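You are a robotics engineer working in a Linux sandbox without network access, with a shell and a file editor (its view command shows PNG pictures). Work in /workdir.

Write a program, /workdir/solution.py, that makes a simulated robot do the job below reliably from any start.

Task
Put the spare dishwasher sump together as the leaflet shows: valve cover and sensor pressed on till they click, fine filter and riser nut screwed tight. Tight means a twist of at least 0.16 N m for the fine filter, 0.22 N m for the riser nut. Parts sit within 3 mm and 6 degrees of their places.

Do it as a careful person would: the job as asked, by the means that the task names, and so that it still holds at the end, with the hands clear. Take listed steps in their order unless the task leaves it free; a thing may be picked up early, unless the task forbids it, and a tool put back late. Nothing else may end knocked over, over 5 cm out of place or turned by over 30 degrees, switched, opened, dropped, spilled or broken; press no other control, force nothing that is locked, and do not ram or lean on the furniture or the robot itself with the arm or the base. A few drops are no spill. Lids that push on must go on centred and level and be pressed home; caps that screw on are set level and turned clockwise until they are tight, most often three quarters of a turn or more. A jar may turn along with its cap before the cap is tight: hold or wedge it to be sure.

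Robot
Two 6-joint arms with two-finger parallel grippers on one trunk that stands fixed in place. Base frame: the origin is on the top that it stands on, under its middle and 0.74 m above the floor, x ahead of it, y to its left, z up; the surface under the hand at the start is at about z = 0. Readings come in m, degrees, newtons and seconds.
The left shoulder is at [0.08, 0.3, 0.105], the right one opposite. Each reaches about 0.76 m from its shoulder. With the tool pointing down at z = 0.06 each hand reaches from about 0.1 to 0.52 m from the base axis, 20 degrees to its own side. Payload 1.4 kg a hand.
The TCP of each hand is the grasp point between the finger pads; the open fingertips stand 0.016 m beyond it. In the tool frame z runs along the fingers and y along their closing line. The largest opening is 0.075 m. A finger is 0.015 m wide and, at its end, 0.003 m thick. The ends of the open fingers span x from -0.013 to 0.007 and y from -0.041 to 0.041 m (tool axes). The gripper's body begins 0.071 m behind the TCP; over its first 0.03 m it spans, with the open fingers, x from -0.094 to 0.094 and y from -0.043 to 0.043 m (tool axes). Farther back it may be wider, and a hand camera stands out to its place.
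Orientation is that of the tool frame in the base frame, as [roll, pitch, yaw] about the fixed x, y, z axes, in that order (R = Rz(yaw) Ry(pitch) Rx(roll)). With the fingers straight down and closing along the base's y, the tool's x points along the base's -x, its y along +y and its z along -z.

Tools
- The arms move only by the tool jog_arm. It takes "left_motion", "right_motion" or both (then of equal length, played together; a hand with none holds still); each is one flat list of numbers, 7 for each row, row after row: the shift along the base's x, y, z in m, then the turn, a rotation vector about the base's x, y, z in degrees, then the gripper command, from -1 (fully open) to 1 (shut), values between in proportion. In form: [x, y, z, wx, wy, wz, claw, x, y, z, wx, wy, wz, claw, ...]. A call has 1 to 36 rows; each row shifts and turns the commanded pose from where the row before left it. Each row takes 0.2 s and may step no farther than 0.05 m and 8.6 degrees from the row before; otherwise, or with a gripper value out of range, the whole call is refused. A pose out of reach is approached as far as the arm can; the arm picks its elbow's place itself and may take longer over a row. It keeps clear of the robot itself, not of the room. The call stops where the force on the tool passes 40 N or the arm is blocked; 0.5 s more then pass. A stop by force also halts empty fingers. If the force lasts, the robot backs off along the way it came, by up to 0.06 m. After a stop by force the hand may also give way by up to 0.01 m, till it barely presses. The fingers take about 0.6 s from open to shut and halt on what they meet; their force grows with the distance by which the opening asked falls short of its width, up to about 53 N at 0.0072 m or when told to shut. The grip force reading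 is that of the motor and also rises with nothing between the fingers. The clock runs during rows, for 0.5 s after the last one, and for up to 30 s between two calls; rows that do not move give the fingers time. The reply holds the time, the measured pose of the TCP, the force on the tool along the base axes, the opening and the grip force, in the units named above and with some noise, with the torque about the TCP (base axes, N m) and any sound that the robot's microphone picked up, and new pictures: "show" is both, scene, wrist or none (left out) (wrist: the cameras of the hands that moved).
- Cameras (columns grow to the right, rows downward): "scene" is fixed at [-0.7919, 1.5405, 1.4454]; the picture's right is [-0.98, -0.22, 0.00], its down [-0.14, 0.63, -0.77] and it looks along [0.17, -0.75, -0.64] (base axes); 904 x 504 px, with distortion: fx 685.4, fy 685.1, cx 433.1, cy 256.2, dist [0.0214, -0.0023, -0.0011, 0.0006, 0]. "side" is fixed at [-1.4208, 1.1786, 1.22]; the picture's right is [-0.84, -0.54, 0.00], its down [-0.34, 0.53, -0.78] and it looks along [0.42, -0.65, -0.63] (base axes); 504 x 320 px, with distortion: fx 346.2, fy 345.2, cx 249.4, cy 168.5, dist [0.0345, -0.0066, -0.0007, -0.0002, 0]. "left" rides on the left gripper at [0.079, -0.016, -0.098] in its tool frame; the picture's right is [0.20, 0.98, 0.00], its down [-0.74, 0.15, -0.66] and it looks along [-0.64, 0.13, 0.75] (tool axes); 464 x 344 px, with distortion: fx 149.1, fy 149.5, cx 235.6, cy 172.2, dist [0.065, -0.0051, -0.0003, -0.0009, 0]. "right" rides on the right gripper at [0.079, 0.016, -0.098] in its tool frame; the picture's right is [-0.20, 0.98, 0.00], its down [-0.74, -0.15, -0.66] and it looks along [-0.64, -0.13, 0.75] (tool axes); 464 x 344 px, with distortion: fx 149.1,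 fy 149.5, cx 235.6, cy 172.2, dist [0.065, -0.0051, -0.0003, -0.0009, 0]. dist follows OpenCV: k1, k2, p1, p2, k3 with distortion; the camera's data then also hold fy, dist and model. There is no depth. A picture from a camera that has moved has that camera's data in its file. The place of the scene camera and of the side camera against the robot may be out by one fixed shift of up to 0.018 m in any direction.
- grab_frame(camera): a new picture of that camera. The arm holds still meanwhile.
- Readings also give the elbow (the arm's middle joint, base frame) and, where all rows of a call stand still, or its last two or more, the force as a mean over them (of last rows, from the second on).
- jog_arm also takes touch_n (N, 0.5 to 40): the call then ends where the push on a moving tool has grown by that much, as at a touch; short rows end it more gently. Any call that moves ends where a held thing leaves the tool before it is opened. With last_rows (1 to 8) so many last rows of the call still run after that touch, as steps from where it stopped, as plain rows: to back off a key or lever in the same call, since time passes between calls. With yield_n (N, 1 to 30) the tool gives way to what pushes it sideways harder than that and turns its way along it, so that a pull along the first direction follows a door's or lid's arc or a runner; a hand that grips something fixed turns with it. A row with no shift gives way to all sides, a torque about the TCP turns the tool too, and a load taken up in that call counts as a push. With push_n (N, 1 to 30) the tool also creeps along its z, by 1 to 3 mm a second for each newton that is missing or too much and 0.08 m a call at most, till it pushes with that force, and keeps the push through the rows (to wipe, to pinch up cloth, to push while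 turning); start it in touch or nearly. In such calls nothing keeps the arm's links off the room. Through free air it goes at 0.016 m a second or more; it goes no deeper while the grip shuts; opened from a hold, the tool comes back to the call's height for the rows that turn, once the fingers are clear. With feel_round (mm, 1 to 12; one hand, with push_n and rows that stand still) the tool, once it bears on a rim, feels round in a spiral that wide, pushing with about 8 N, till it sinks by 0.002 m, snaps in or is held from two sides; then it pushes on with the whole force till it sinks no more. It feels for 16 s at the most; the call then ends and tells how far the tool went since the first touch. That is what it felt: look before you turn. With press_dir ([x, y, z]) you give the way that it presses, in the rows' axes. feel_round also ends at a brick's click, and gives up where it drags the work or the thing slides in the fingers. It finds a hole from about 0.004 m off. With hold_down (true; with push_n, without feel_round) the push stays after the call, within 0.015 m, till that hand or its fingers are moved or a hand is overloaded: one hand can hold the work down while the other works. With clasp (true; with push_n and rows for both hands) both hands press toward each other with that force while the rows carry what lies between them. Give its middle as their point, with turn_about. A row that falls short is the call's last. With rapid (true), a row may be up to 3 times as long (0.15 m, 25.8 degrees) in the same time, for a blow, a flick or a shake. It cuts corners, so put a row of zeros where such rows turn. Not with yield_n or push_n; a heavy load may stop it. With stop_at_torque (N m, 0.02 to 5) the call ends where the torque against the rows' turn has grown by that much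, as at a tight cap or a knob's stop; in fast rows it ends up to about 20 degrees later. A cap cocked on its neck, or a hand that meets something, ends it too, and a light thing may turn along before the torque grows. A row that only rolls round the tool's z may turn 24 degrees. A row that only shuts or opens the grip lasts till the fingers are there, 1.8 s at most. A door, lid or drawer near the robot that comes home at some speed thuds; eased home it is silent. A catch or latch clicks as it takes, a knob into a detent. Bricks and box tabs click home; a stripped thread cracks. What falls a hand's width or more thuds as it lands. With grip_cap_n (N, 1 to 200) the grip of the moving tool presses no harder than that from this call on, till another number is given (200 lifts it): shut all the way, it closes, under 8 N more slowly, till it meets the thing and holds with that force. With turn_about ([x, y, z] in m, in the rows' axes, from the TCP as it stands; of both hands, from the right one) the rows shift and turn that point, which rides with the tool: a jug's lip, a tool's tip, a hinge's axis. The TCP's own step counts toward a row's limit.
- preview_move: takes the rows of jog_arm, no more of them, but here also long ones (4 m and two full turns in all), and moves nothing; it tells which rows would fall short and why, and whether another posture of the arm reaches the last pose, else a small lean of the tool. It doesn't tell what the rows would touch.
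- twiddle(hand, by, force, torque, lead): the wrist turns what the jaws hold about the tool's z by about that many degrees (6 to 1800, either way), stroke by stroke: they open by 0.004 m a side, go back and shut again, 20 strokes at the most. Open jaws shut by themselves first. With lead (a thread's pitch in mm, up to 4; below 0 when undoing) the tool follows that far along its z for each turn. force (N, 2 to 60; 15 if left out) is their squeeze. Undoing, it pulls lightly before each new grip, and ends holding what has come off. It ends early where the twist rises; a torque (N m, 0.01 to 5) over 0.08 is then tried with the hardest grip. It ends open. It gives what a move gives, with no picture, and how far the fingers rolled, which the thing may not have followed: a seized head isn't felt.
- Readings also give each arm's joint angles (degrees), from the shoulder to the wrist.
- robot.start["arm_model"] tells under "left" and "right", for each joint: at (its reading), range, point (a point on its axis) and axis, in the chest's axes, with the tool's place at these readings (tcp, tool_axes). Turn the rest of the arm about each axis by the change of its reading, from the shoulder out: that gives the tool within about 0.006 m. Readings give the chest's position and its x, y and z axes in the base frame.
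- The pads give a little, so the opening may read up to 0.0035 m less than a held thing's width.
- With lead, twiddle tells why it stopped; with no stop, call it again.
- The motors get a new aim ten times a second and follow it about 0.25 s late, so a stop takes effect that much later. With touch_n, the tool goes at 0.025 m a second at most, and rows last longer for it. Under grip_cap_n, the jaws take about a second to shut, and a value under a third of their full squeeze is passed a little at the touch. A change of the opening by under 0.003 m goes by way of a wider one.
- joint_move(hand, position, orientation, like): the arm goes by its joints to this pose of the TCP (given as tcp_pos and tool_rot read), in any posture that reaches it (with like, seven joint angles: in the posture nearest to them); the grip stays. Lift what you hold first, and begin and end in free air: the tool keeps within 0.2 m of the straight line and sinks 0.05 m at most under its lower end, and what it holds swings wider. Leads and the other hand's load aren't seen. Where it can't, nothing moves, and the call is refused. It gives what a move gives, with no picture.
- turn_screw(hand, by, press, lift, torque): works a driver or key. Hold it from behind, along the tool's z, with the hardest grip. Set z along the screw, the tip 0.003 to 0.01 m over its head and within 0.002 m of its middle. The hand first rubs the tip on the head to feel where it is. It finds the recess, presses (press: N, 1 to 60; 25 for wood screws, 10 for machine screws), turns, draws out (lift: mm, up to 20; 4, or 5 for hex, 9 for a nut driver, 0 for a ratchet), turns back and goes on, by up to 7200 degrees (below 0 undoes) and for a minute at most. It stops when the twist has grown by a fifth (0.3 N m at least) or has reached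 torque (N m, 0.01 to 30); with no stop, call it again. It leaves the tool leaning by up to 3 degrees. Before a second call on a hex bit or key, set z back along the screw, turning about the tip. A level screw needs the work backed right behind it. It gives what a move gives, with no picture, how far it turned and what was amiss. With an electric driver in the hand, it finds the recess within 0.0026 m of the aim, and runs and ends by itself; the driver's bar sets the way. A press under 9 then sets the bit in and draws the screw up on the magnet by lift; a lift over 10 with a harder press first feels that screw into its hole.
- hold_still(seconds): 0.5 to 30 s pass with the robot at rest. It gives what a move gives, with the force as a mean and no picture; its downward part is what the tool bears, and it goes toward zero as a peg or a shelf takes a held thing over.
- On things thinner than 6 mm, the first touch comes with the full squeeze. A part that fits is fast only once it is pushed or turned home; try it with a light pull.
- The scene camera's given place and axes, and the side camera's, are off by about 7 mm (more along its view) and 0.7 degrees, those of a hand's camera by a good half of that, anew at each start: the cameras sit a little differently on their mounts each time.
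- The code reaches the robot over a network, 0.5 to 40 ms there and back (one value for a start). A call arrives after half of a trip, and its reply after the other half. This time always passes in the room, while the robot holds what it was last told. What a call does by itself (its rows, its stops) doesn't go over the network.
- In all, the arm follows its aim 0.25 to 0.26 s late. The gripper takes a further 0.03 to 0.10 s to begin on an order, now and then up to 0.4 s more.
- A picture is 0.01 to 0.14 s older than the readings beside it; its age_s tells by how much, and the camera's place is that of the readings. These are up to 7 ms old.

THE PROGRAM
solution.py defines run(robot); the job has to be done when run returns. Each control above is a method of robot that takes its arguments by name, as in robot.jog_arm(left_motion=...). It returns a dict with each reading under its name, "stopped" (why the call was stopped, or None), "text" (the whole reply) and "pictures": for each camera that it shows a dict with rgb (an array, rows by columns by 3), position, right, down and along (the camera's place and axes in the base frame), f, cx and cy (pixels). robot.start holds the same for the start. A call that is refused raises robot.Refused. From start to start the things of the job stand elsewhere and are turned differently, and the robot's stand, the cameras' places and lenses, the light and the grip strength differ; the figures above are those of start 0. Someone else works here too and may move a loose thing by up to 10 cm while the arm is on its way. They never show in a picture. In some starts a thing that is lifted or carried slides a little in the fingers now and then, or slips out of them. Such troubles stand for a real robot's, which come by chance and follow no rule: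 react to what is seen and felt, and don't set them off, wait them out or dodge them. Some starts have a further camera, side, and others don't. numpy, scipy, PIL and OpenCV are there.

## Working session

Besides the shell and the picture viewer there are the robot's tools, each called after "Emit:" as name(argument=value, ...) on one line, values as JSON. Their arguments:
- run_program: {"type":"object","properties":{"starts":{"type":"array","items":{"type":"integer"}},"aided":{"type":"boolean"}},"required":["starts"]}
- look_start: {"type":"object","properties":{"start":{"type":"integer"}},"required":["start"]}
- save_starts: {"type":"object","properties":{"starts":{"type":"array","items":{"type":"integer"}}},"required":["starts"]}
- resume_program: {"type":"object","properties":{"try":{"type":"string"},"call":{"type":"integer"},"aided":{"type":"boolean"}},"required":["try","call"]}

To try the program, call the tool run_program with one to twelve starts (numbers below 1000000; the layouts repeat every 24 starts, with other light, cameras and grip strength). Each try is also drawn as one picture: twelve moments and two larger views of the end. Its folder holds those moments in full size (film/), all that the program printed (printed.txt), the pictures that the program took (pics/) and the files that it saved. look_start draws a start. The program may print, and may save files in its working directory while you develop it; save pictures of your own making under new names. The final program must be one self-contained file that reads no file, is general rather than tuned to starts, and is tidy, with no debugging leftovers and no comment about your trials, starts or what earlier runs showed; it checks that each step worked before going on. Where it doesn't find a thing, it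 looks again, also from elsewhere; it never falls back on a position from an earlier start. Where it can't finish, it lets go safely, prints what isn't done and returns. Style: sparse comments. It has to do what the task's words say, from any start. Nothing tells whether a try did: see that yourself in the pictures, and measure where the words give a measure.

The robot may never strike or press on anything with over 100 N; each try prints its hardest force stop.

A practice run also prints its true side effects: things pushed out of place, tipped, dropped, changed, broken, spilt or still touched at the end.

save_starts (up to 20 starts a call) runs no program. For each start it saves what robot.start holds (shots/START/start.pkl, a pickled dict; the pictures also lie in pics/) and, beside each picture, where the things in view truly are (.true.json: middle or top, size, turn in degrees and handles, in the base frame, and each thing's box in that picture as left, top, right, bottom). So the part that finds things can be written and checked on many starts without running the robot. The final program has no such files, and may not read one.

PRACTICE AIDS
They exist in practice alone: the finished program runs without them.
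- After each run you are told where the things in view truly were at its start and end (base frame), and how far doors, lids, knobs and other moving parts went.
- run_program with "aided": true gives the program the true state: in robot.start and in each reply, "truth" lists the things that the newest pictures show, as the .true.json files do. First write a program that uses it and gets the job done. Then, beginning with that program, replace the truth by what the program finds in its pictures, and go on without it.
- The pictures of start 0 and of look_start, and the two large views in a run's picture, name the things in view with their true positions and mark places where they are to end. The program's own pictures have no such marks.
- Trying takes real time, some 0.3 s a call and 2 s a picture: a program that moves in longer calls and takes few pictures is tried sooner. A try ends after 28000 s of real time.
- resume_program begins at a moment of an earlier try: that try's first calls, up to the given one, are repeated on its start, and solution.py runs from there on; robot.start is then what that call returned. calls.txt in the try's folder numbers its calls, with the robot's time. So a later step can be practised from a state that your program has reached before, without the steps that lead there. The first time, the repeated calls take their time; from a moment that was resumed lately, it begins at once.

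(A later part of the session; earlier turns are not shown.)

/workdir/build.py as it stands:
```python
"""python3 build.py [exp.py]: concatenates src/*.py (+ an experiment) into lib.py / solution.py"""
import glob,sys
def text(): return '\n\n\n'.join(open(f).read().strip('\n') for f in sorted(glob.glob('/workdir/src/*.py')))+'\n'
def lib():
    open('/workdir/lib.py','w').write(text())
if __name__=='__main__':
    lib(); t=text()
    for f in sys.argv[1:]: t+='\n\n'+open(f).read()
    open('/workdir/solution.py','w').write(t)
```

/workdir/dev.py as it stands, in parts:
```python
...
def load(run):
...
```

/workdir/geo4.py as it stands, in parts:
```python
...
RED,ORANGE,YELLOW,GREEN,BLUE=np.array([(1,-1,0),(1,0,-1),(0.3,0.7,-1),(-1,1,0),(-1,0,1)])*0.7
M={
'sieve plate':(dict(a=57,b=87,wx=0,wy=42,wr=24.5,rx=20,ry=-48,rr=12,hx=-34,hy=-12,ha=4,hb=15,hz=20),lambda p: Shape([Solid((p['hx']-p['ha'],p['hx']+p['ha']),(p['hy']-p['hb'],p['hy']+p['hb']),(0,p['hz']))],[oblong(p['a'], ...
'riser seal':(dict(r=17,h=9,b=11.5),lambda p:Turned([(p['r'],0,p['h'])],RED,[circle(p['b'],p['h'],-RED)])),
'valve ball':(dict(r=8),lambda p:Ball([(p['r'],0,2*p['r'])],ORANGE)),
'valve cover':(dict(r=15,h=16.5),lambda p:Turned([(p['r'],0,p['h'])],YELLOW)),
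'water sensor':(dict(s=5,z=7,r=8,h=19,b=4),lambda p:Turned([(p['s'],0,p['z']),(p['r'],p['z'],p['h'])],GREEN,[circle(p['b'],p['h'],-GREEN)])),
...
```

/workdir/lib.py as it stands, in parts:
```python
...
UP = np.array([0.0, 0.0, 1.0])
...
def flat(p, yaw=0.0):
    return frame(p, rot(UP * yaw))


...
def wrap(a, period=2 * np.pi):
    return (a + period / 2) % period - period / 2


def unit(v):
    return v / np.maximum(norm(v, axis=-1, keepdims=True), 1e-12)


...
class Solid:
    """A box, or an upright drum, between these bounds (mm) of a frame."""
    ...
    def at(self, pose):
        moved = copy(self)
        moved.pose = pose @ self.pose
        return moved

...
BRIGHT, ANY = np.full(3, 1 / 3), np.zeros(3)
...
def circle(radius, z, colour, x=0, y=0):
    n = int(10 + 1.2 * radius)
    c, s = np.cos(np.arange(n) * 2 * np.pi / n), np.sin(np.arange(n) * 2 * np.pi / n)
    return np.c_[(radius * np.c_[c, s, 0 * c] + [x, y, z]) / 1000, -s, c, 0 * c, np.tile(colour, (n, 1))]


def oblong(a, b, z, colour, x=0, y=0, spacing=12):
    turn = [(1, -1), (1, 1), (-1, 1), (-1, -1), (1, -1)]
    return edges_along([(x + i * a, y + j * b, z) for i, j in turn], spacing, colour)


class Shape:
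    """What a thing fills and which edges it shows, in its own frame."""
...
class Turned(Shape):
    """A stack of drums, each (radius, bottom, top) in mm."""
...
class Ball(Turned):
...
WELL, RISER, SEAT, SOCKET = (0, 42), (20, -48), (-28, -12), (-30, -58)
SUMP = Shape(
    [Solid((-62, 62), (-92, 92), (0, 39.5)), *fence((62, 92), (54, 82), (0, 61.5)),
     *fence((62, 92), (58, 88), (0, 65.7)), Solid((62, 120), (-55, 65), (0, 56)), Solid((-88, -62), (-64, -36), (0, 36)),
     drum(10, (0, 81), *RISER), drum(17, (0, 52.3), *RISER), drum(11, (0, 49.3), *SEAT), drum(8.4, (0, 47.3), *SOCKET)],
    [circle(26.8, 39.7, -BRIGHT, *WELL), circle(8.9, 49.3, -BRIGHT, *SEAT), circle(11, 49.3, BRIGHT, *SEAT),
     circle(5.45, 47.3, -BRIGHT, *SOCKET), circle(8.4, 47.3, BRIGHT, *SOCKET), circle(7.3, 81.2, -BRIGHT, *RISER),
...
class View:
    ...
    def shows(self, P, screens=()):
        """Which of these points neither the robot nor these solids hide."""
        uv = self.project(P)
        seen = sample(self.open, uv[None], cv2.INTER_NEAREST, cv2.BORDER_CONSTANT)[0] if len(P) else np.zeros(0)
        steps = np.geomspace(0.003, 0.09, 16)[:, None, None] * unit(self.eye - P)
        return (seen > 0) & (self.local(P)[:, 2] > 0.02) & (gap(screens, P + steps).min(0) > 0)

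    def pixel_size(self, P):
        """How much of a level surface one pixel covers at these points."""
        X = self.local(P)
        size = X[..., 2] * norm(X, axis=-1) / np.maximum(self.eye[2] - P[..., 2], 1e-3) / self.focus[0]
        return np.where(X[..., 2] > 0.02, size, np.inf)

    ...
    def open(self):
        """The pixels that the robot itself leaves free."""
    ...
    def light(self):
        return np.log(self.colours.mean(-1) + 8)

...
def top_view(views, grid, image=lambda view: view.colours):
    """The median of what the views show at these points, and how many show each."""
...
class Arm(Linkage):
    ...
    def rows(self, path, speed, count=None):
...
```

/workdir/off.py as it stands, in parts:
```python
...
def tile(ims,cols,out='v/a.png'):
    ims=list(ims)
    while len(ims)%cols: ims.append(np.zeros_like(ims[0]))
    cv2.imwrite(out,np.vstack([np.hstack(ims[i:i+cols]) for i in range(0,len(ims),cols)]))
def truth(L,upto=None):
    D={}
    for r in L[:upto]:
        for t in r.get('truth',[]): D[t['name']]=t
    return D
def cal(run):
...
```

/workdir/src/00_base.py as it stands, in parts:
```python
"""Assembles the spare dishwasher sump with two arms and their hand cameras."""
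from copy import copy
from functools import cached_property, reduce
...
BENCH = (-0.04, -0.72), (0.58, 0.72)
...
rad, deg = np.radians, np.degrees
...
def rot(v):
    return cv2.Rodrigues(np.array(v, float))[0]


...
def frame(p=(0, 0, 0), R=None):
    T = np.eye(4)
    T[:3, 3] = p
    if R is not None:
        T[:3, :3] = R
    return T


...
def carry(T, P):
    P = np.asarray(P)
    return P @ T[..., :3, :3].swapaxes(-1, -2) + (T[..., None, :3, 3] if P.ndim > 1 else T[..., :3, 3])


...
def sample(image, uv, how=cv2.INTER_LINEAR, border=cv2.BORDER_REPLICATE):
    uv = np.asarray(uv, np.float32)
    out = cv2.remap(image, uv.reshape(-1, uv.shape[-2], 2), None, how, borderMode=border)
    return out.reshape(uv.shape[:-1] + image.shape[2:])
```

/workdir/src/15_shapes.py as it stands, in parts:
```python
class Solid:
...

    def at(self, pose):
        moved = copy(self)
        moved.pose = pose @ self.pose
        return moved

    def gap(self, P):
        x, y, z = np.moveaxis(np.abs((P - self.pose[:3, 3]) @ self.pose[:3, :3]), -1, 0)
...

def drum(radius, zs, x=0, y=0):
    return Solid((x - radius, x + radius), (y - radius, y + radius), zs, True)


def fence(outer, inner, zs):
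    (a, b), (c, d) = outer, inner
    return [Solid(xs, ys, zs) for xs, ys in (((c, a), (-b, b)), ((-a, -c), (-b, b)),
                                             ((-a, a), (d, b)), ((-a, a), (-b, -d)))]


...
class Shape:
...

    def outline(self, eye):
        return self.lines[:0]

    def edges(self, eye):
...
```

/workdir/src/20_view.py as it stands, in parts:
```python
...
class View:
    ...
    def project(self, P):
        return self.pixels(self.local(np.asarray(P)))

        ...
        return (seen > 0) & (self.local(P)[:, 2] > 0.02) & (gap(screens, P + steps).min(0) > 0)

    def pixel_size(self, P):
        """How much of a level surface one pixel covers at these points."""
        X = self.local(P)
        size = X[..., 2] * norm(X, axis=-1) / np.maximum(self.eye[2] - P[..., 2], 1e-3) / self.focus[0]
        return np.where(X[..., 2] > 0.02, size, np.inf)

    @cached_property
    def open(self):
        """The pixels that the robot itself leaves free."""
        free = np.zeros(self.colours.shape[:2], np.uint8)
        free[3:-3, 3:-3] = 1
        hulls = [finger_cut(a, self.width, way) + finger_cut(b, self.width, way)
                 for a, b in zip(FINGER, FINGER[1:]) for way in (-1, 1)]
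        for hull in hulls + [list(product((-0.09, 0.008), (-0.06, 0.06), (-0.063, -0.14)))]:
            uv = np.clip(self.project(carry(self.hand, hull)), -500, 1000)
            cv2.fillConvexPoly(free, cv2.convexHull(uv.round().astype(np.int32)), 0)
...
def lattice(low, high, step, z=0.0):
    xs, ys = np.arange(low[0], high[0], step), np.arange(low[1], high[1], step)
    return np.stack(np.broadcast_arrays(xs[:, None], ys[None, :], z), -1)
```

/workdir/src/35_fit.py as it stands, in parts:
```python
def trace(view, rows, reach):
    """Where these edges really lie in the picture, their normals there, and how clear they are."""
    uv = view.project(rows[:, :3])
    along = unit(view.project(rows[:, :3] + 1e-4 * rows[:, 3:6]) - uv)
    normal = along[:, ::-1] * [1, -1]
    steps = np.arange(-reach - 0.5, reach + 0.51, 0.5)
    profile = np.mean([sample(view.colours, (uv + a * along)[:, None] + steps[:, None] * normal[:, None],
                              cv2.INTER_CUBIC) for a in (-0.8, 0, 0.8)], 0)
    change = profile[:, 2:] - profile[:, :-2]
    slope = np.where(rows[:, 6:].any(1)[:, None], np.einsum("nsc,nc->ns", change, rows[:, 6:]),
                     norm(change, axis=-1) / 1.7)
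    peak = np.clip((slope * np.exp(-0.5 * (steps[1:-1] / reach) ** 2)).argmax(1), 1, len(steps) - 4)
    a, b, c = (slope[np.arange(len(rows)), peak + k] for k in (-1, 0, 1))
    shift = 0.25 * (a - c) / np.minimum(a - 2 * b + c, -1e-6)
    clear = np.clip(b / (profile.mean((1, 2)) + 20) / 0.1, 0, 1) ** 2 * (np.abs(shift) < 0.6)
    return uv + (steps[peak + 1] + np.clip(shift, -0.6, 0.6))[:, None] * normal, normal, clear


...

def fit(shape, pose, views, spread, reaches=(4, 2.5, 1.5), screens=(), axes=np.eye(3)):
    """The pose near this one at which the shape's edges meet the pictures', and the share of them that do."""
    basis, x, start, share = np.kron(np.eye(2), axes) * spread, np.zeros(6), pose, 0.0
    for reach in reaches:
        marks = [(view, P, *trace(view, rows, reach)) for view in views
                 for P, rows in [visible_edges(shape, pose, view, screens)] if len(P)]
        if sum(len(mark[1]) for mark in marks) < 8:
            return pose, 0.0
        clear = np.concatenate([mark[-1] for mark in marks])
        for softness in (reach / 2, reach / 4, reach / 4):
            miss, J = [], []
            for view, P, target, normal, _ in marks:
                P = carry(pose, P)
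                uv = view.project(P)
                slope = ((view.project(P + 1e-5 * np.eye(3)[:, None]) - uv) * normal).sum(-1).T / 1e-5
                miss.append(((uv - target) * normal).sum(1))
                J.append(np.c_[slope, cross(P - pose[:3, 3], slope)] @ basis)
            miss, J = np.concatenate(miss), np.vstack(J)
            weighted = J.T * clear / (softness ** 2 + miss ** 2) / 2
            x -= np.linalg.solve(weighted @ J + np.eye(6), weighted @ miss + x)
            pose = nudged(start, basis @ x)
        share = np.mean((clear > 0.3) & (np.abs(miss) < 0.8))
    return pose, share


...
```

View /workdir/v/a.png

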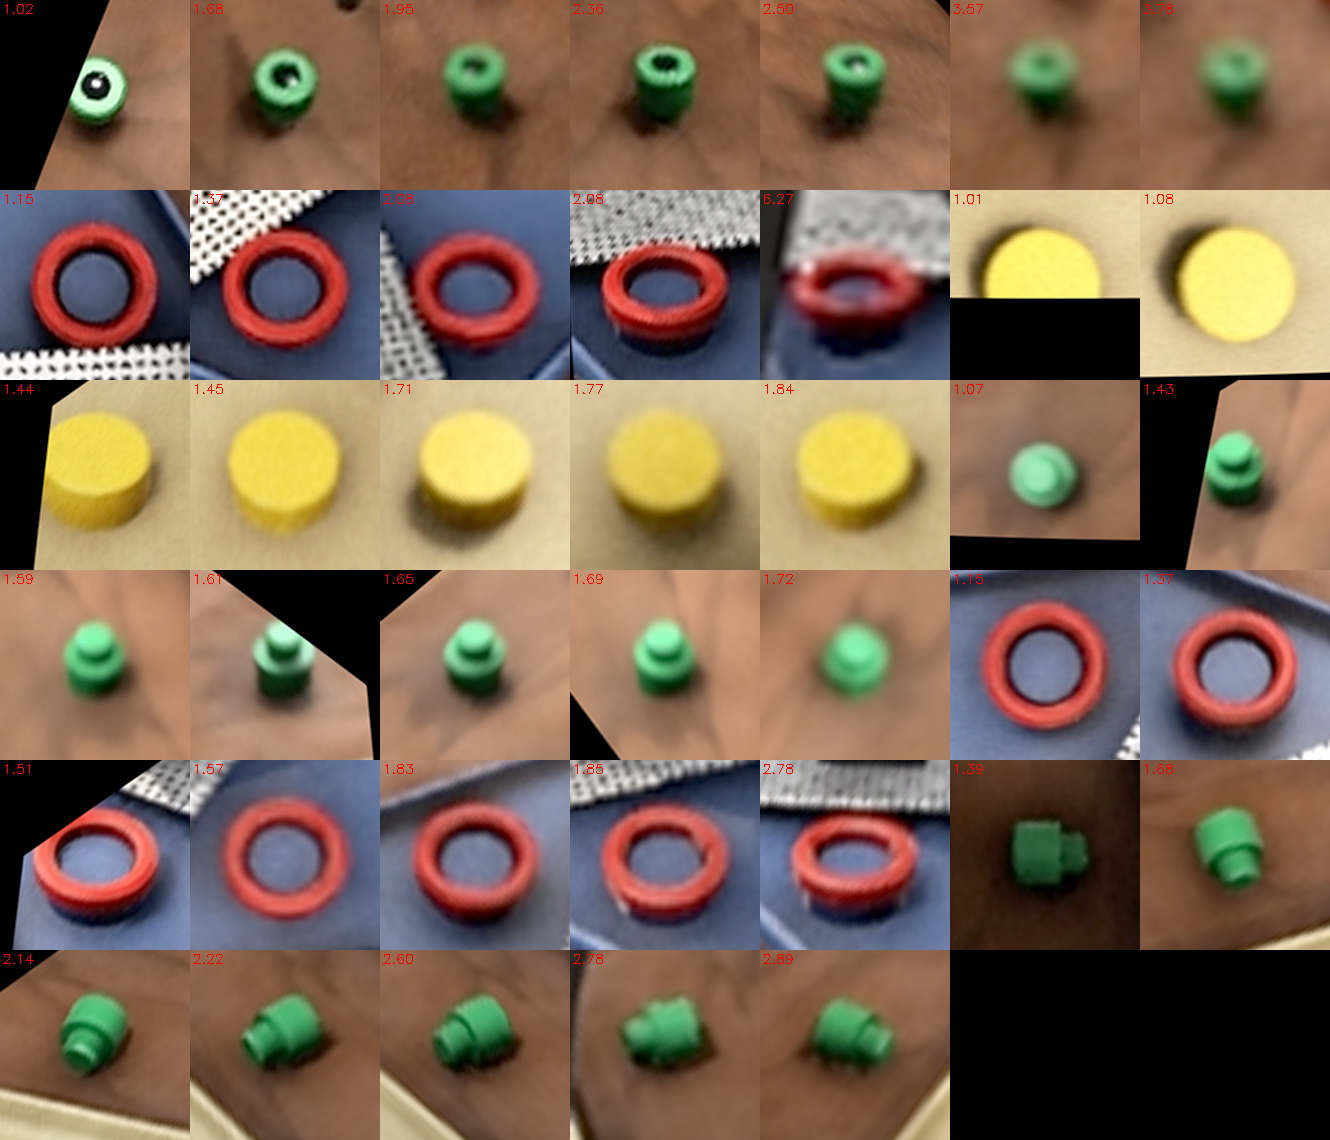

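```bash
cd /workdir && python3 - <<'E'
import re
s=open('src/35_fit.py').read()
s=s.replace('''    change = profile[:, 2:] - profile[:, :-2]
    slope = np.where(rows[:, 6:].any(1)[:, None], np.einsum("nsc,nc->ns", change, rows[:, 6:]),
                     norm(change, axis=-1) / 1.7)
''','''    level = profile.mean((1, 2)) + 20
    tinted = rows[:, 6:].any(1) & (np.abs(rows[:, 6:].sum(1)) < 0.1)
    profile[tinted] *= (level[:, None, None] / (profile.mean(2, keepdims=True) + 20))[tinted] ** EXPO[0]
    change = profile[:, 2:] - profile[:, :-2]
    slope = np.where(rows[:, 6:].any(1)[:, None], np.einsum("nsc,nc->ns", change, rows[:, 6:]),
                     norm(change, axis=-1) / 1.7)
''').replace("b / (profile.mean((1, 2)) + 20) / 0.1","b / level / 0.1")
open('src/35_fit.py','w').write("EXPO=[1]\n"+s)
E
cat > t4.py <<'E'
from geo4 import *
POS=pickle.load(open('pos.pkl','rb')); D={r:cal(r) for r in POS}
M['riser seal']=(dict(r=17,c=1.5,h=8.5,b=11,bz=5),lambda p:Turned([(p['r']-p['c'],0,p['c']),(p['r'],p['c'],p['h']-p['c']),(p['r']-p['c'],p['h']-p['c'],p['h'])],RED,[circle(p['b'],p['h'],-RED)]))
for name in ('riser seal','valve ball','valve cover','water sensor','coarse strainer'):
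  for e in (0,0.6,1,1.3):
    EXPO[0]=e; out=[]
    for r,(L,arms,V) in D.items():
        t=truth(L)[name]
        if t['tilt']>10: continue
        T=POS[r][name]; c=T[:3,3]+UP*0.008; sh=M[name][1](M[name][0])
        W=sorted([v for v in V if v.shows(c[None],[s.at(POS[r]['sump']) for s in SUMP.solids])[0]],key=lambda v:v.pixel_size(c))[:9]
        F,s=fit(sh,T,W,[0.005,0.005,0.005,0.005,0.005,0.03],(3,2,1.5,1.5))
        one=np.array([(fit(sh,F,[v],[0.005,0.005,0.00001,0.0001,0.0001,0.03],(2,1.5))[0]-F)[:2,3]@unit((c-v.eye)[:2]) for v in W[:5]])
        out.append((1000*(F[2,3]-t['foot_top_z'][0]),s,1000*one.mean(),1000*one.std()))
    out=np.array(out); print(name,e,'dz',out[:,0].round(1),'share',out[:,1].round(2),'single',out[:,2:].mean(0).round(2))
E
time python3 t4.py
```

```text
riser seal 0 dz [ 0.7  0.3 -0.2  1.   0.1  0.4] share [0.81 0.78 0.7  0.74 0.76 0.78] single [-0.14  0.32]
riser seal 0.6 dz [ 0.6  0.2 -0.3  1.   0.4  0.5] share [0.7  0.7  0.64 0.64 0.67 0.72] single [-0.08  0.28]
riser seal 1 dz [ 0.6 -0.2 -0.8  0.8  0.5  0.4] share [0.53 0.62 0.64 0.55 0.62 0.65] single [-0.11  0.35]
riser seal 1.3 dz [ 0.3 -0.6 -1.3  0.3  0.7  0.3] share [0.45 0.6  0.6  0.5  0.61 0.63] single [-0.05  0.41]
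valve ball 0 dz [0.5 0.5 0.4 0.5 0.  1.5] share [0.73 0.9  0.63 0.92 0.71 0.84] single [0.11 0.31]
valve ball 0.6 dz [1.5 0.7 2.2 1.2 3.1 1. ] share [0.82 0.63 0.79 0.81 0.79 0.56] single [-0.23  0.35]
valve ball 1 dz [ 1.1  0.2  1.7  2.   3.6 -0.1] share [0.65 0.5  0.64 0.52 0.62 0.44] single [-0.1   0.54]
valve ball 1.3 dz [ 0.9  3.   1.5  3.6  3.9 -1.1] share [0.64 0.32 0.59 0.45 0.58 0.39] single [-0.12  0.57]
valve cover 0 dz [-1.6 -0.3 -0.1 -1.4 -0.8 -1.4] share [0.7  0.84 0.59 0.63 0.88 0.61] single [0.13 0.32]
valve cover 0.6 dz [-1.7  1.1  1.4 -1.4  2.1  0.4] share [0.61 0.62 0.61 0.53 0.69 0.63] single [0.06 0.75]
valve cover 1 dz [-0.5  1.1  2.7 -0.8  2.6  0.6] share [0.57 0.59 0.59 0.52 0.59 0.61] single [0.   0.72]
valve cover 1.3 dz [-0.7  1.2  3.1 -0.3  3.   0.7] share [0.58 0.56 0.58 0.51 0.52 0.59] single [-0.19  0.53]
water sensor 0 dz [-0.3  0.6  0.2 -1.1] share [0.66 0.59 0.69 0.4 ] single [0.19 0.36]
water sensor 0.6 dz [0.4 2.9 2.1 4.9] share [0.45 0.42 0.44 0.41] single [0.19 0.65]
water sensor 1 dz [ 1.4  3.3 -2.   4.7] share [0.44 0.43 0.37 0.37] single [-0.04  0.86]
water sensor 1.3 dz [1.9 3.6 0.  3.2] share [0.43 0.42 0.32 0.28] single [0.48 1.07]
coarse strainer 0 dz [-3.5 -2.7 -2.4 -3.7 -3.4  1.5] share [0.78 0.49 0.66 0.72 0.79 0.48] single [-0.21  0.41]
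coarse strainer 0.6 dz [-3.  -1.8 -1.  -4.7 -3.1  1.3] share [0.68 0.41 0.56 0.59 0.6  0.37] single [-0.12  0.82]
coarse strainer 1 dz [-2.7 -1.8 -0.9 -5.  -2.8  1.4] share [0.63 0.42 0.54 0.52 0.59 0.37] single [0.01 0.83]
coarse strainer 1.3 dz [-2.4 -1.8 -0.5 -5.2 -2.6  2.1] share [0.61 0.41 0.54 0.51 0.57 0.37] single [-0.11  0.85]
real	0m12.208s
user	0m11.587s
sys	0m0.666s
```

```bash
cd /workdir && python3 - <<'E'
s=open('src/35_fit.py').read()
s=s.replace("EXPO=[1]\n","").replace('''    level = profile.mean((1, 2)) + 20
    tinted = rows[:, 6:].any(1) & (np.abs(rows[:, 6:].sum(1)) < 0.1)
    profile[tinted] *= (level[:, None, None] / (profile.mean(2, keepdims=True) + 20))[tinted] ** EXPO[0]
''','').replace("b / level / 0.1","b / (profile.mean((1, 2)) + 20) / 0.1")
s=s.replace('''    """The pose near this one at which the shape's edges meet the pictures', and the share of them that do."""
    basis, x, start, share = np.kron(np.eye(2), axes) * spread, np.zeros(6), pose, 0.0
''','''    """The pose near this one at which the shape's edges meet the pictures'."""
    basis, x, start = np.kron(np.eye(2), axes) * spread, np.zeros(6), pose
''').replace("            return pose, 0.0\n","            return Fit(pose, 0.0, -np.inf)\n").replace('''        share = np.mean((clear > 0.3) & (np.abs(miss) < 0.8))
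    return pose, share
''','''    met = (clear > 0.3) & (np.abs(miss) < 0.8)
    return Fit(pose, met.mean(), met.sum() - 0.4 * len(met))
''').replace("def fit(shape",'''Fit = namedtuple("Fit", "pose share merit")


def fit(shape''')
open('src/35_fit.py','w').write(s)
s=open('src/00_base.py').read()
s=s.replace("from copy import copy","from collections import namedtuple\nfrom copy import copy")
open('src/00_base.py','w').write(s)
s=open('src/20_view.py').read()
s=s.replace('''    @cached_property
    def wood(self):''','''    def paint(self, hues, depths, lightest=9):
        """The pixels whose hue (degrees) and depth of colour lie in these ranges."""
        depth, hue = cv2.cartToPolar(*self.tints, angleInDegrees=True)
        return (((hue - hues[0]) % 360 <= hues[1] - hues[0]) & (depth >= depths[0]) & (depth < depths[1])
                & (self.light < lightest)).astype(np.float32)

    @cached_property
    def wood(self):''')
open('src/20_view.py','w').write(s)
E
cat > src/17_parts.py <<'E'
class Part:
    """A loose part: its looks, its place in the sump's frame (mm), and how it is held."""

    def __init__(self, name, shape, paint, home, grip, width, squeeze):
        self.name, self.shape, self.paint, self.squeeze = name, shape, paint, squeeze
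        self.home, self.grip, self.width = frame(np.array(home) / 1000), np.array(grip) / 1000, width / 1000
        self.pose = None


def parts():
    red, orange, yellow, green, blue = 0.7 * np.array([(1, -1, 0), (1, 0, -1), (0.3, 0.7, -1), (-1, 1, 0), (-1, 0, 1)])
    plain = (0, 360), (0, 0.25)
    seal = Turned([(15.5, 0, 1.5), (17, 1.5, 7), (15.5, 7, 8.5)], red, [circle(11, 8.5, -red)])
    sensor = Turned([(5, 0, 7), (8, 7, 19)], green, [circle(3.8, 19, -green)])
    cover = Turned([(15, 0, 16)], yellow, [circle(11.5, 0, -BRIGHT)])
    handle = 3.3, 16.2
    plate = Shape([Solid((-57, 57), (-87, 87), (0, 1.9)), Solid((-37, -30.4), (-29, 3.4), (0, 20))],
                  [oblong(57, 87, 2, BRIGHT, spacing=8), circle(24.5, 2, -BRIGHT, *WELL), circle(12, 2, -BRIGHT, *RISER),
                   oblong(*handle, 2, -BRIGHT, -33.7, -12.8, 5), oblong(*handle, 20, -BRIGHT, -33.7, -12.8, 5)])
    nut = Turned([(18.7, 0, 18)], -BRIGHT, [circle(11.7, z, -BRIGHT) for z in (0, 18)])
    mesh = Turned([(24, 0, 50), (29.6, 50, 52.5), (26.7, 52.5, 67.5)], ANY, [circle(20.4, 67.5, -BRIGHT)])
    strainer = Turned([(18.5, 0, 31), (25.2, 31, 33)], blue, [], [Solid((-3.5, 3.5), (-16, 16), (33, 50))])
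    return [Part("riser seal", seal, ((-25, 15), (0.7, 9)), (*RISER, 52.3), (0, 0, 4.5), 34, 6),
            Part("valve ball", Ball([(8, 0, 16)], orange), ((43, 72), (0.8, 9)), (*SEAT, 40), (0, 0, 8), 16, 20),
            Part("water sensor", sensor, ((115, 170), (0.45, 9)), (*SOCKET, 40.3), (0, 0, 13), 16, 30),
            Part("valve cover", cover, ((76, 100), (0.6, 9)), (*SEAT, 42), (0, 0, 9), 30, 30),
            Part("sieve plate", plate, plain, (0, 0, 61.6), (-33.7, -12.8, 12), 6.6, 50),
            Part("riser nut", nut, (*plain, 4.5), (*RISER, 63.6), (0, 0, 10), 37.4, 40),
            Part("fine filter", mesh, plain, (*WELL, 13.6), (0, 0, 61), 53.4, 40),
            Part("coarse strainer", strainer, ((-150, -110), (0.75, 9)), (*WELL, 50), (0, 0, 43), 7, 30)]
E
cat > src/36_find.py <<'E'
def closest(views, point, screens=(), count=6):
    showing = [view for view in views if view.shows(point[None], screens)[0]]
    return sorted(showing, key=lambda view: norm(view.eye - point))[:count]


def coverage(views, grid, paint):
    """How much of what the views show at these points has this paint."""
    painted = total = 0
    for view in views:
        uv = view.project(grid)
        weight = sample(view.open, uv, cv2.INTER_NEAREST, cv2.BORDER_CONSTANT) / np.maximum(view.pixel_size(grid), 0.002) ** 2
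        painted, total = painted + weight * sample(view.paint(*paint), uv), total + weight
    return (painted / (total + 2e4)).astype(np.float32)


def blobs(part, views, heights, count):
    """Places where the part's paint makes a spot of its size."""
    step, radius, spots = 0.003, part.shape.radius, []
    apart = norm(lattice((-20, -20), (21, 21), 1), axis=-1) * step
    inside, around = apart < 0.85 * radius, (apart > radius + 0.004) & (apart < radius + 0.014)
    for height in heights:
        grid = lattice(*BENCH, step, height)
        score = cv2.filter2D(coverage(views, grid, part.paint), -1, inside / inside.sum() - around / around.sum())
        peaks = (score == cv2.dilate(score, np.ones((9, 9), np.uint8))) & (score > 0.15)
        spots += zip(score[peaks], grid[peaks])
    chosen = []
    for _, point in sorted(spots, key=lambda spot: -spot[0]):
        if all(norm(point - other) > radius + 0.01 for other in chosen):
            chosen.append(point)
    return chosen[:count]


def painted(part, pose, views, screens):
    """The share of the part's side that shows its paint."""
    turn = np.linspace(0, 2 * np.pi, 12, endpoint=False)
    P = np.vstack([np.c_[0.8 * r * np.cos(turn), 0.8 * r * np.sin(turn), 0 * turn + (low + high) / 2]
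                   for r, low, high in part.shape.steps / 1000])
    P = carry(pose, P)
    shares = [sample(view.paint(*part.paint), view.project(P)[None])[0, view.shows(P, screens)] for view in views]
    return np.concatenate(shares + [[0]]).mean()


def stance(part, point, views, screens):
    """How the part stands or lies at about this point."""
    shape, views = part.shape, closest(views, point, screens)
    turns = [np.zeros(3)]
    if not isinstance(shape, Ball):
        turns += [[np.pi, 0, 0]] + [rot(UP * yaw) @ [np.pi / 2, 0, 0] for yaw in rad(np.arange(0, 360, 45))]
    options = []
    for turn in turns:
        pose = frame(point, rot(turn)) @ frame(-UP * shape.height / 2)
        options.append(fit(shape, pose, views, [0.006] * 3 + [0.03, 0.03, 0.4], (6, 3, 2), screens))
    best = max(options, key=lambda option: option.merit)
    return fit(shape, best.pose, views, [0.003] * 3 + [0.05, 0.05, 0.2], (2, 1.5), screens)
E
cat > t5.py <<'E'
from off import *
POS=pickle.load(open('pos.pkl','rb'))
for r in list(POS):
    L,arms,V=cal(r); scr=[s.at(POS[r]['sump']) for s in SUMP.solids]; print(r)
    for p in parts():
        if 'plate' in p.name: continue
        t=time.time(); B=blobs(p,V,[0.004+p.shape.height/2,0.045,0.07],4); t1=time.time(); o=''
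        for b in B:
            f=stance(p,b,V,scr); c=carry(f.pose,UP*p.shape.height/2); d=norm(c-carry(POS[r][p.name],UP*p.shape.height/2))
            o+=' | %s s%.2f p%.2f tilt%d'%('OK%.1f'%(1000*d) if d<0.012 else 'x',f.share,painted(p,f.pose,closest(V,c,scr),scr),deg(np.arccos(f.pose[2,2])))
        print(' ',p.name[-8:].ljust(8),'%.1f %.1f'%(t1-t,time.time()-t1),o)
E
time python3 t5.py
```

```text
008_start24
  ser seal 1.2 1.7  | x s0.27 p0.87 tilt178 | x s0.34 p0.71 tilt176 | x s0.32 p0.83 tilt88 | x s0.31 p0.79 tilt90
  lve ball 0.7 0.2  | OK0.3 s0.83 p0.88 tilt0 | x s0.11 p0.08 tilt0 | x s0.00 p0.15 tilt0 | x s0.16 p0.31 tilt0
  r sensor 0.7 0.7  | x s0.47 p0.96 tilt91 | OK0.1 s0.78 p0.69 tilt0 | x s0.15 p0.49 tilt90 | x s0.13 p0.29 tilt91
  ve cover 0.7 0.8  | OK0.6 s0.73 p0.99 tilt1 | x s0.18 p0.57 tilt2
  iser nut 0.9 1.6  | x s0.37 p0.84 tilt2 | x s0.35 p0.64 tilt94 | OK0.2 s0.65 p0.73 tilt1 | x s0.32 p0.53 tilt90
  e filter 0.9 1.2  | x s0.58 p0.97 tilt178 | x s0.34 p0.94 tilt89 | x s0.41 p0.38 tilt87 | x s0.00 p0.00 tilt0
  strainer 0.9 1.0  | OK3.4 s0.88 p0.96 tilt0 | x s0.13 p0.45 tilt1
008_start26
  ser seal 1.4 2.3  | x s0.29 p0.99 tilt178 | x s0.25 p0.89 tilt91 | x s0.36 p0.79 tilt91 | x s0.34 p0.56 tilt88
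  lve ball 1.1 0.3  | OK0.5 s0.93 p0.99 tilt0 | x s0.08 p0.28 tilt0 | x s0.11 p0.33 tilt0 | x s0.38 p0.00 tilt0
  r sensor 1.1 1.2  | OK0.2 s0.75 p0.97 tilt0 | x s0.00 p0.46 tilt90 | x s0.31 p0.16 tilt90 | x s0.39 p0.50 tilt177
  ve cover 1.2 1.8  | OK0.3 s0.90 p0.98 tilt0 | x s0.16 p0.25 tilt0 | x s0.13 p0.33 tilt90 | x s0.05 p0.12 tilt1
  iser nut 1.1 1.3  | x s0.44 p0.69 tilt173 | x s0.29 p0.52 tilt174 | x s0.34 p0.85 tilt90 | x s0.36 p0.76 tilt90
  e filter 1.1 1.5  | x s0.33 p0.96 tilt90 | x s0.40 p0.90 tilt178 | x s0.23 p0.84 tilt92 | x s0.12 p0.91 tilt89
  strainer 1.0 2.2  | OK0.9 s0.52 p0.72 tilt0 | x s0.13 p0.46 tilt91 | x s0.07 p0.02 tilt92 | x s0.14 p0.08 tilt89
008_start30
  ser seal 1.6 2.0  | x s0.31 p0.91 tilt88 | x s0.28 p0.95 tilt91 | x s0.29 p0.57 tilt178 | x s0.27 p0.82 tilt92
  lve ball 1.1 0.3  | OK0.5 s0.79 p0.85 tilt0 | x s0.00 p0.36 tilt0 | x s0.09 p0.32 tilt0 | x s0.00 p0.36 tilt0
  r sensor 1.1 1.9  | OK0.3 s0.85 p0.89 tilt2 | x s0.29 p0.83 tilt91 | x s0.25 p0.51 tilt91 | x s0.19 p0.86 tilt177
  ve cover 1.0 1.7  | OK0.7 s0.66 p0.67 tilt0 | x s0.09 p0.13 tilt88 | x s0.21 p0.39 tilt89 | x s0.06 p0.06 tilt3
  iser nut 1.0 1.7  | x s0.37 p0.97 tilt174 | OK0.1 s0.87 p0.93 tilt1 | x s0.32 p0.61 tilt173 | x s0.35 p0.56 tilt90
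  e filter 0.9 1.7  | x s0.50 p0.94 tilt177 | x s0.35 p0.73 tilt89 | x s0.32 p0.66 tilt179 | x s0.17 p0.73 tilt175
  strainer 0.9 2.0  | OK0.9 s0.88 p0.83 tilt0 | x s0.07 p0.08 tilt1 | x s0.12 p0.01 tilt0 | x s0.13 p0.18 tilt1
008_start33
  ser seal 1.4 2.1  | x s0.28 p0.83 tilt91 | x s0.29 p0.85 tilt91 | x s0.27 p0.87 tilt177 | x s0.36 p0.77 tilt87
  lve ball 1.0 0.3  | OK0.2 s0.96 p0.91 tilt0 | x s0.21 p0.07 tilt0 | x s0.13 p0.08 tilt0 | x s0.23 p0.08 tilt0
  r sensor 0.9 1.4  | OK1.0 s0.74 p0.99 tilt176 | x s0.08 p0.27 tilt90 | x s0.45 p0.55 tilt87 | x s0.13 p0.86 tilt89
  ve cover 0.9 1.6  | OK0.3 s0.67 p0.94 tilt1 | x s0.18 p0.48 tilt1 | x s0.06 p0.30 tilt91 | x s0.08 p0.22 tilt1
  iser nut 1.0 1.3  | x s0.30 p0.78 tilt174 | OK0.2 s0.51 p0.65 tilt1 | x s0.30 p0.65 tilt173 | x s0.00 p0.00 tilt0
  e filter 1.0 1.3  | x s0.50 p0.95 tilt176 | x s0.26 p0.50 tilt2 | x s0.22 p0.97 tilt90 | x s0.35 p0.96 tilt90
  strainer 1.0 1.4  | OK3.5 s0.76 p0.58 tilt0 | x s0.11 p0.43 tilt90 | x s0.07 p0.05 tilt90
008_start38
  ser seal 1.3 2.0  | x s0.31 p0.85 tilt92 | x s0.28 p0.97 tilt91 | x s0.30 p0.87 tilt177 | x s0.26 p0.89 tilt92
  lve ball 0.9 0.3  | OK0.5 s0.83 p0.95 tilt1 | x s0.15 p0.31 tilt0 | x s0.00 p0.26 tilt0 | x s0.05 p0.21 tilt0
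  r sensor 0.9 1.0  | OK2.6 s0.71 p0.98 tilt91 | x s0.22 p0.63 tilt90 | x s0.34 p0.70 tilt90 | x s0.28 p0.72 tilt90
  ve cover 1.0 0.8  | OK0.4 s0.90 p0.99 tilt1 | x s0.32 p0.82 tilt89
  iser nut 0.9 1.7  | x s0.27 p0.83 tilt88 | OK0.2 s0.81 p0.87 tilt2 | x s0.36 p0.56 tilt89 | x s0.33 p0.56 tilt91
  e filter 0.9 2.2  | x s0.50 p0.87 tilt176 | x s0.37 p0.45 tilt88 | x s0.33 p0.55 tilt87 | x s0.26 p0.88 tilt87
  strainer 0.9 1.9  | OK3.0 s0.86 p0.62 tilt0 | x s0.08 p0.19 tilt89 | x s0.09 p0.15 tilt1 | x s0.15 p0.12 tilt88
008_start41
  ser seal 1.4 1.7  | x s0.45 p0.61 tilt173 | x s0.27 p0.72 tilt177 | x s0.09 p0.18 tilt85 | x s0.14 p0.64 tilt89
  lve ball 0.9 0.2  | OK0.8 s0.89 p0.99 tilt0 | x s0.00 p0.62 tilt0 | x s0.21 p0.50 tilt0 | x s0.00 p0.38 tilt0
  r sensor 0.9 1.6  | OK0.7 s0.61 p0.80 tilt0 | x s0.28 p0.82 tilt88 | x s0.32 p0.58 tilt96 | x s0.26 p0.97 tilt87
  ve cover 0.9 0.8  | OK1.4 s0.77 p0.98 tilt0 | x s0.02 p0.24 tilt0
  iser nut 1.0 1.3  | x s0.35 p0.88 tilt86 | OK0.3 s0.77 p0.85 tilt1 | x s0.26 p0.77 tilt92 | x s0.29 p0.54 tilt89
  e filter 1.0 2.3  | x s0.55 p0.96 tilt177 | x s0.29 p0.44 tilt91 | x s0.24 p0.63 tilt89 | x s0.23 p0.71 tilt177
  strainer 0.8 1.6  | OK1.7 s0.59 p0.76 tilt0 | x s0.19 p0.28 tilt89 | x s0.10 p0.12 tilt89
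real	1m41.731s
user	1m41.986s
sys	0m2.413s
```

```bash
cd /workdir && python3 - <<'E'
s=open('src/15_shapes.py').read()
s=s.replace('''def drum(radius, zs''','''class Heap:
    """What rises from the marked cells of the bench, its sides leaning inward by the slope."""

    def __init__(self, marked, step, height, slope=0.0):
        outside, inside = (cv2.distanceTransform(m.astype(np.uint8), cv2.DIST_L2, 5) for m in (~marked, marked))
        self.away, self.step, self.height, self.slope = np.clip((outside - inside) * step, -1, 1), step, height, slope

    def gap(self, P):
        i, j = np.moveaxis(np.round((P[..., :2] - BENCH[0]) / self.step).astype(int), -1, 0)
        away = self.away[np.clip(i, 0, len(self.away) - 1), np.clip(j, 0, self.away.shape[1] - 1)]
        return np.maximum(away + self.slope * P[..., 2], P[..., 2] - self.height)


def drum(radius, zs''')
s=s.replace('''    def outline(self, eye):
        return self.lines[:0]
''','''    def at(self, pose):
        return [solid.at(pose) for solid in self.solids]

    def outline(self, eye):
        return self.lines[:0]
''')
open('src/15_shapes.py','w').write(s)
s=open('src/36_find.py').read()
a=s.index('def blobs'); b=s.index('def painted')
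s=s[:a]+'''def opened(marked, cells, how=cv2.MORPH_OPEN):
    return cv2.morphologyEx(marked.astype(np.uint8), how, cv2.getStructuringElement(cv2.MORPH_ELLIPSE, (cells, cells))) > 0


def walls(views, known):
    """The walls and the leaflet: the broad colourless things behind the work."""
    grid = lattice(*BENCH, 0.004)
    plain = (coverage(views, grid, PLAIN) > 0.5) & (grid[..., 0] > 0.15) & (gap(known, grid + 0.02 * UP) > 0.04)
    return Heap(opened(plain, 13), 0.004, 1.0)


def cloths(views):
    grid = lattice(*BENCH, 0.003, 0.012)
    dyed = opened(coverage(views, grid, RED) + coverage(views, grid, GREEN) > 0.45, 7)
    return Heap(opened(dyed, 15, cv2.MORPH_CLOSE), 0.003, 0.06, 0.3)


def tray(views, paint):
    """The pose of the tray that has this paint, if it shows."""
    grid = lattice(*BENCH, 0.002, 0.012)
    marked = opened(opened(coverage(views, grid, paint) > 0.45, 3), 5, cv2.MORPH_CLOSE)
    outlines = cv2.findContours(marked.T.astype(np.uint8), cv2.RETR_EXTERNAL, cv2.CHAIN_APPROX_NONE)[0]
    if outlines:
        middle, size, turn = cv2.minAreaRect(max(outlines, key=cv2.contourArea))
        if 85 < min(size) and max(size) < 130:
            return flat((*0.002 * np.array(middle) + BENCH[0], 0), wrap(rad(turn), np.pi / 2))


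def blobs(part, views, heights, known):
    """Places clear of the known things where the part's paint makes a spot of its size, the best first."""
    step, radius, spots = 0.003, part.shape.radius, []
    apart = norm(lattice((-20, -20), (21, 21), 1), axis=-1) * step
    inside, around = apart < 0.9 * radius, (apart > radius + 0.004) & (apart < radius + 0.014)
    if part.shape.height < 0.6 * radius:
        inside, around = inside & (apart > 0.65 * radius), around | (apart < 0.45 * radius)
    for height in heights:
        grid = lattice(*BENCH, step, height)
        score = cv2.filter2D(coverage(views, grid, part.paint), -1, inside / inside.sum() - around / around.sum())
        peaks = (score == cv2.dilate(score, np.ones((7, 7), np.uint8))) & (score > 0.15)
        spots += [(value, point) for value, point in zip(score[peaks], grid[peaks]) if gap(known, point) > 0]
    chosen = []
    for _, point in sorted(spots, key=lambda spot: -spot[0]):
        if all(norm(point - other) > radius + 0.005 for other in chosen):
            chosen.append(point)
    return chosen


'''+s[b:]
open('src/36_find.py','w').write(s)
s=open('src/17_parts.py').read()
s='''# A paint is a range of hues (degrees), a range of colour depths and, if given, the most light.
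PLAIN, RED, GREEN = ((0, 360), (0, 0.25)), ((-25, 15), (0.7, 9)), ((115, 170), (0.45, 9))
TRAYS = [(((58, 105), (0.13, 0.6)), Shape([Solid((-110, 110), (-100, 100), (0, 4)), *fence((110, 100), (104, 94), (0, 14)),
                                          drum(12, (0, 8), -72, -62), drum(12, (0, 8), -72, 62)])),
         (((-150, -105), (0.22, 0.75)), Shape([Solid((-110, 110), (-100, 100), (0, 4)), *fence((110, 100), (104, 94), (0, 16)),
                                              Solid((72, 78), (-75, 75), (0, 12)), Solid((-16, -10), (-75, 75), (0, 12)),
                                              drum(15, (0, 12), -75, 0)]))]


'''+s.replace("    plain = (0, 360), (0, 0.25)\n","").replace("plain","PLAIN").replace("((-25, 15), (0.7, 9))","RED").replace("((115, 170), (0.45, 9))","GREEN")
open('src/17_parts.py','w').write(s)
E
cat > t6.py <<'E'
from off import *
POS=pickle.load(open('pos.pkl','rb')); ims=[]
for r in list(POS):
    L,arms,V=cal(r); scr=SUMP.at(POS[r]['sump']); P=parts(); known=scr+P[4].shape.at(POS[r]['sieve plate'])
    g=lattice(*BENCH,0.002,0.012); im=np.ascontiguousarray((255*(top_view(V,g)[0][...,::-1]/255)**0.75).astype(np.uint8))
    t=time.time(); W0=walls(V[:20],known); W=walls(V,known); C=cloths(V); T=[(tray(V,p),s) for p,s in TRAYS]; print(r,time.time()-t,[None if t is None else t[:2,3] for t,s in T])
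    def draw(sol,col,z):
        m=(gap(sol,g*[1,1,0]+UP*z)<0).astype(np.uint8); cv2.drawContours(im,cv2.findContours(m,cv2.RETR_LIST,cv2.CHAIN_APPROX_NONE)[0],-1,col,1)
    draw([W0],(255,0,255),0.01); draw([W],(255,0,0),0.01); draw([C],(0,255,255),0.001)
    for t,s in T:
        if t is not None: draw(s.at(t),(0,255,0),0.006)
    ims.append(im[::-1,::-1])
tile(ims,2)
E
time python3 t6.py
```

```text
008_start24 3.2018895149230957 [array([ 0.308, -0.095]), array([0.2899, 0.3936])]
008_start26 2.9405031204223633 [array([ 0.294, -0.081]), array([0.267, 0.396])]
008_start30 3.0907833576202393 [array([ 0.304, -0.434]), array([0.306, 0.034])]
008_start33 3.2126004695892334 [array([ 0.331, -0.042]), array([0.332, 0.426])]
008_start38 3.2088606357574463 [array([ 0.304, -0.074]), array([0.2749, 0.3971])]
008_start41 3.4830451011657715 [array([ 0.3025, -0.3745]), array([0.291 , 0.1068])]
real	0m31.324s
user	0m24.355s
sys	0m3.638s
```

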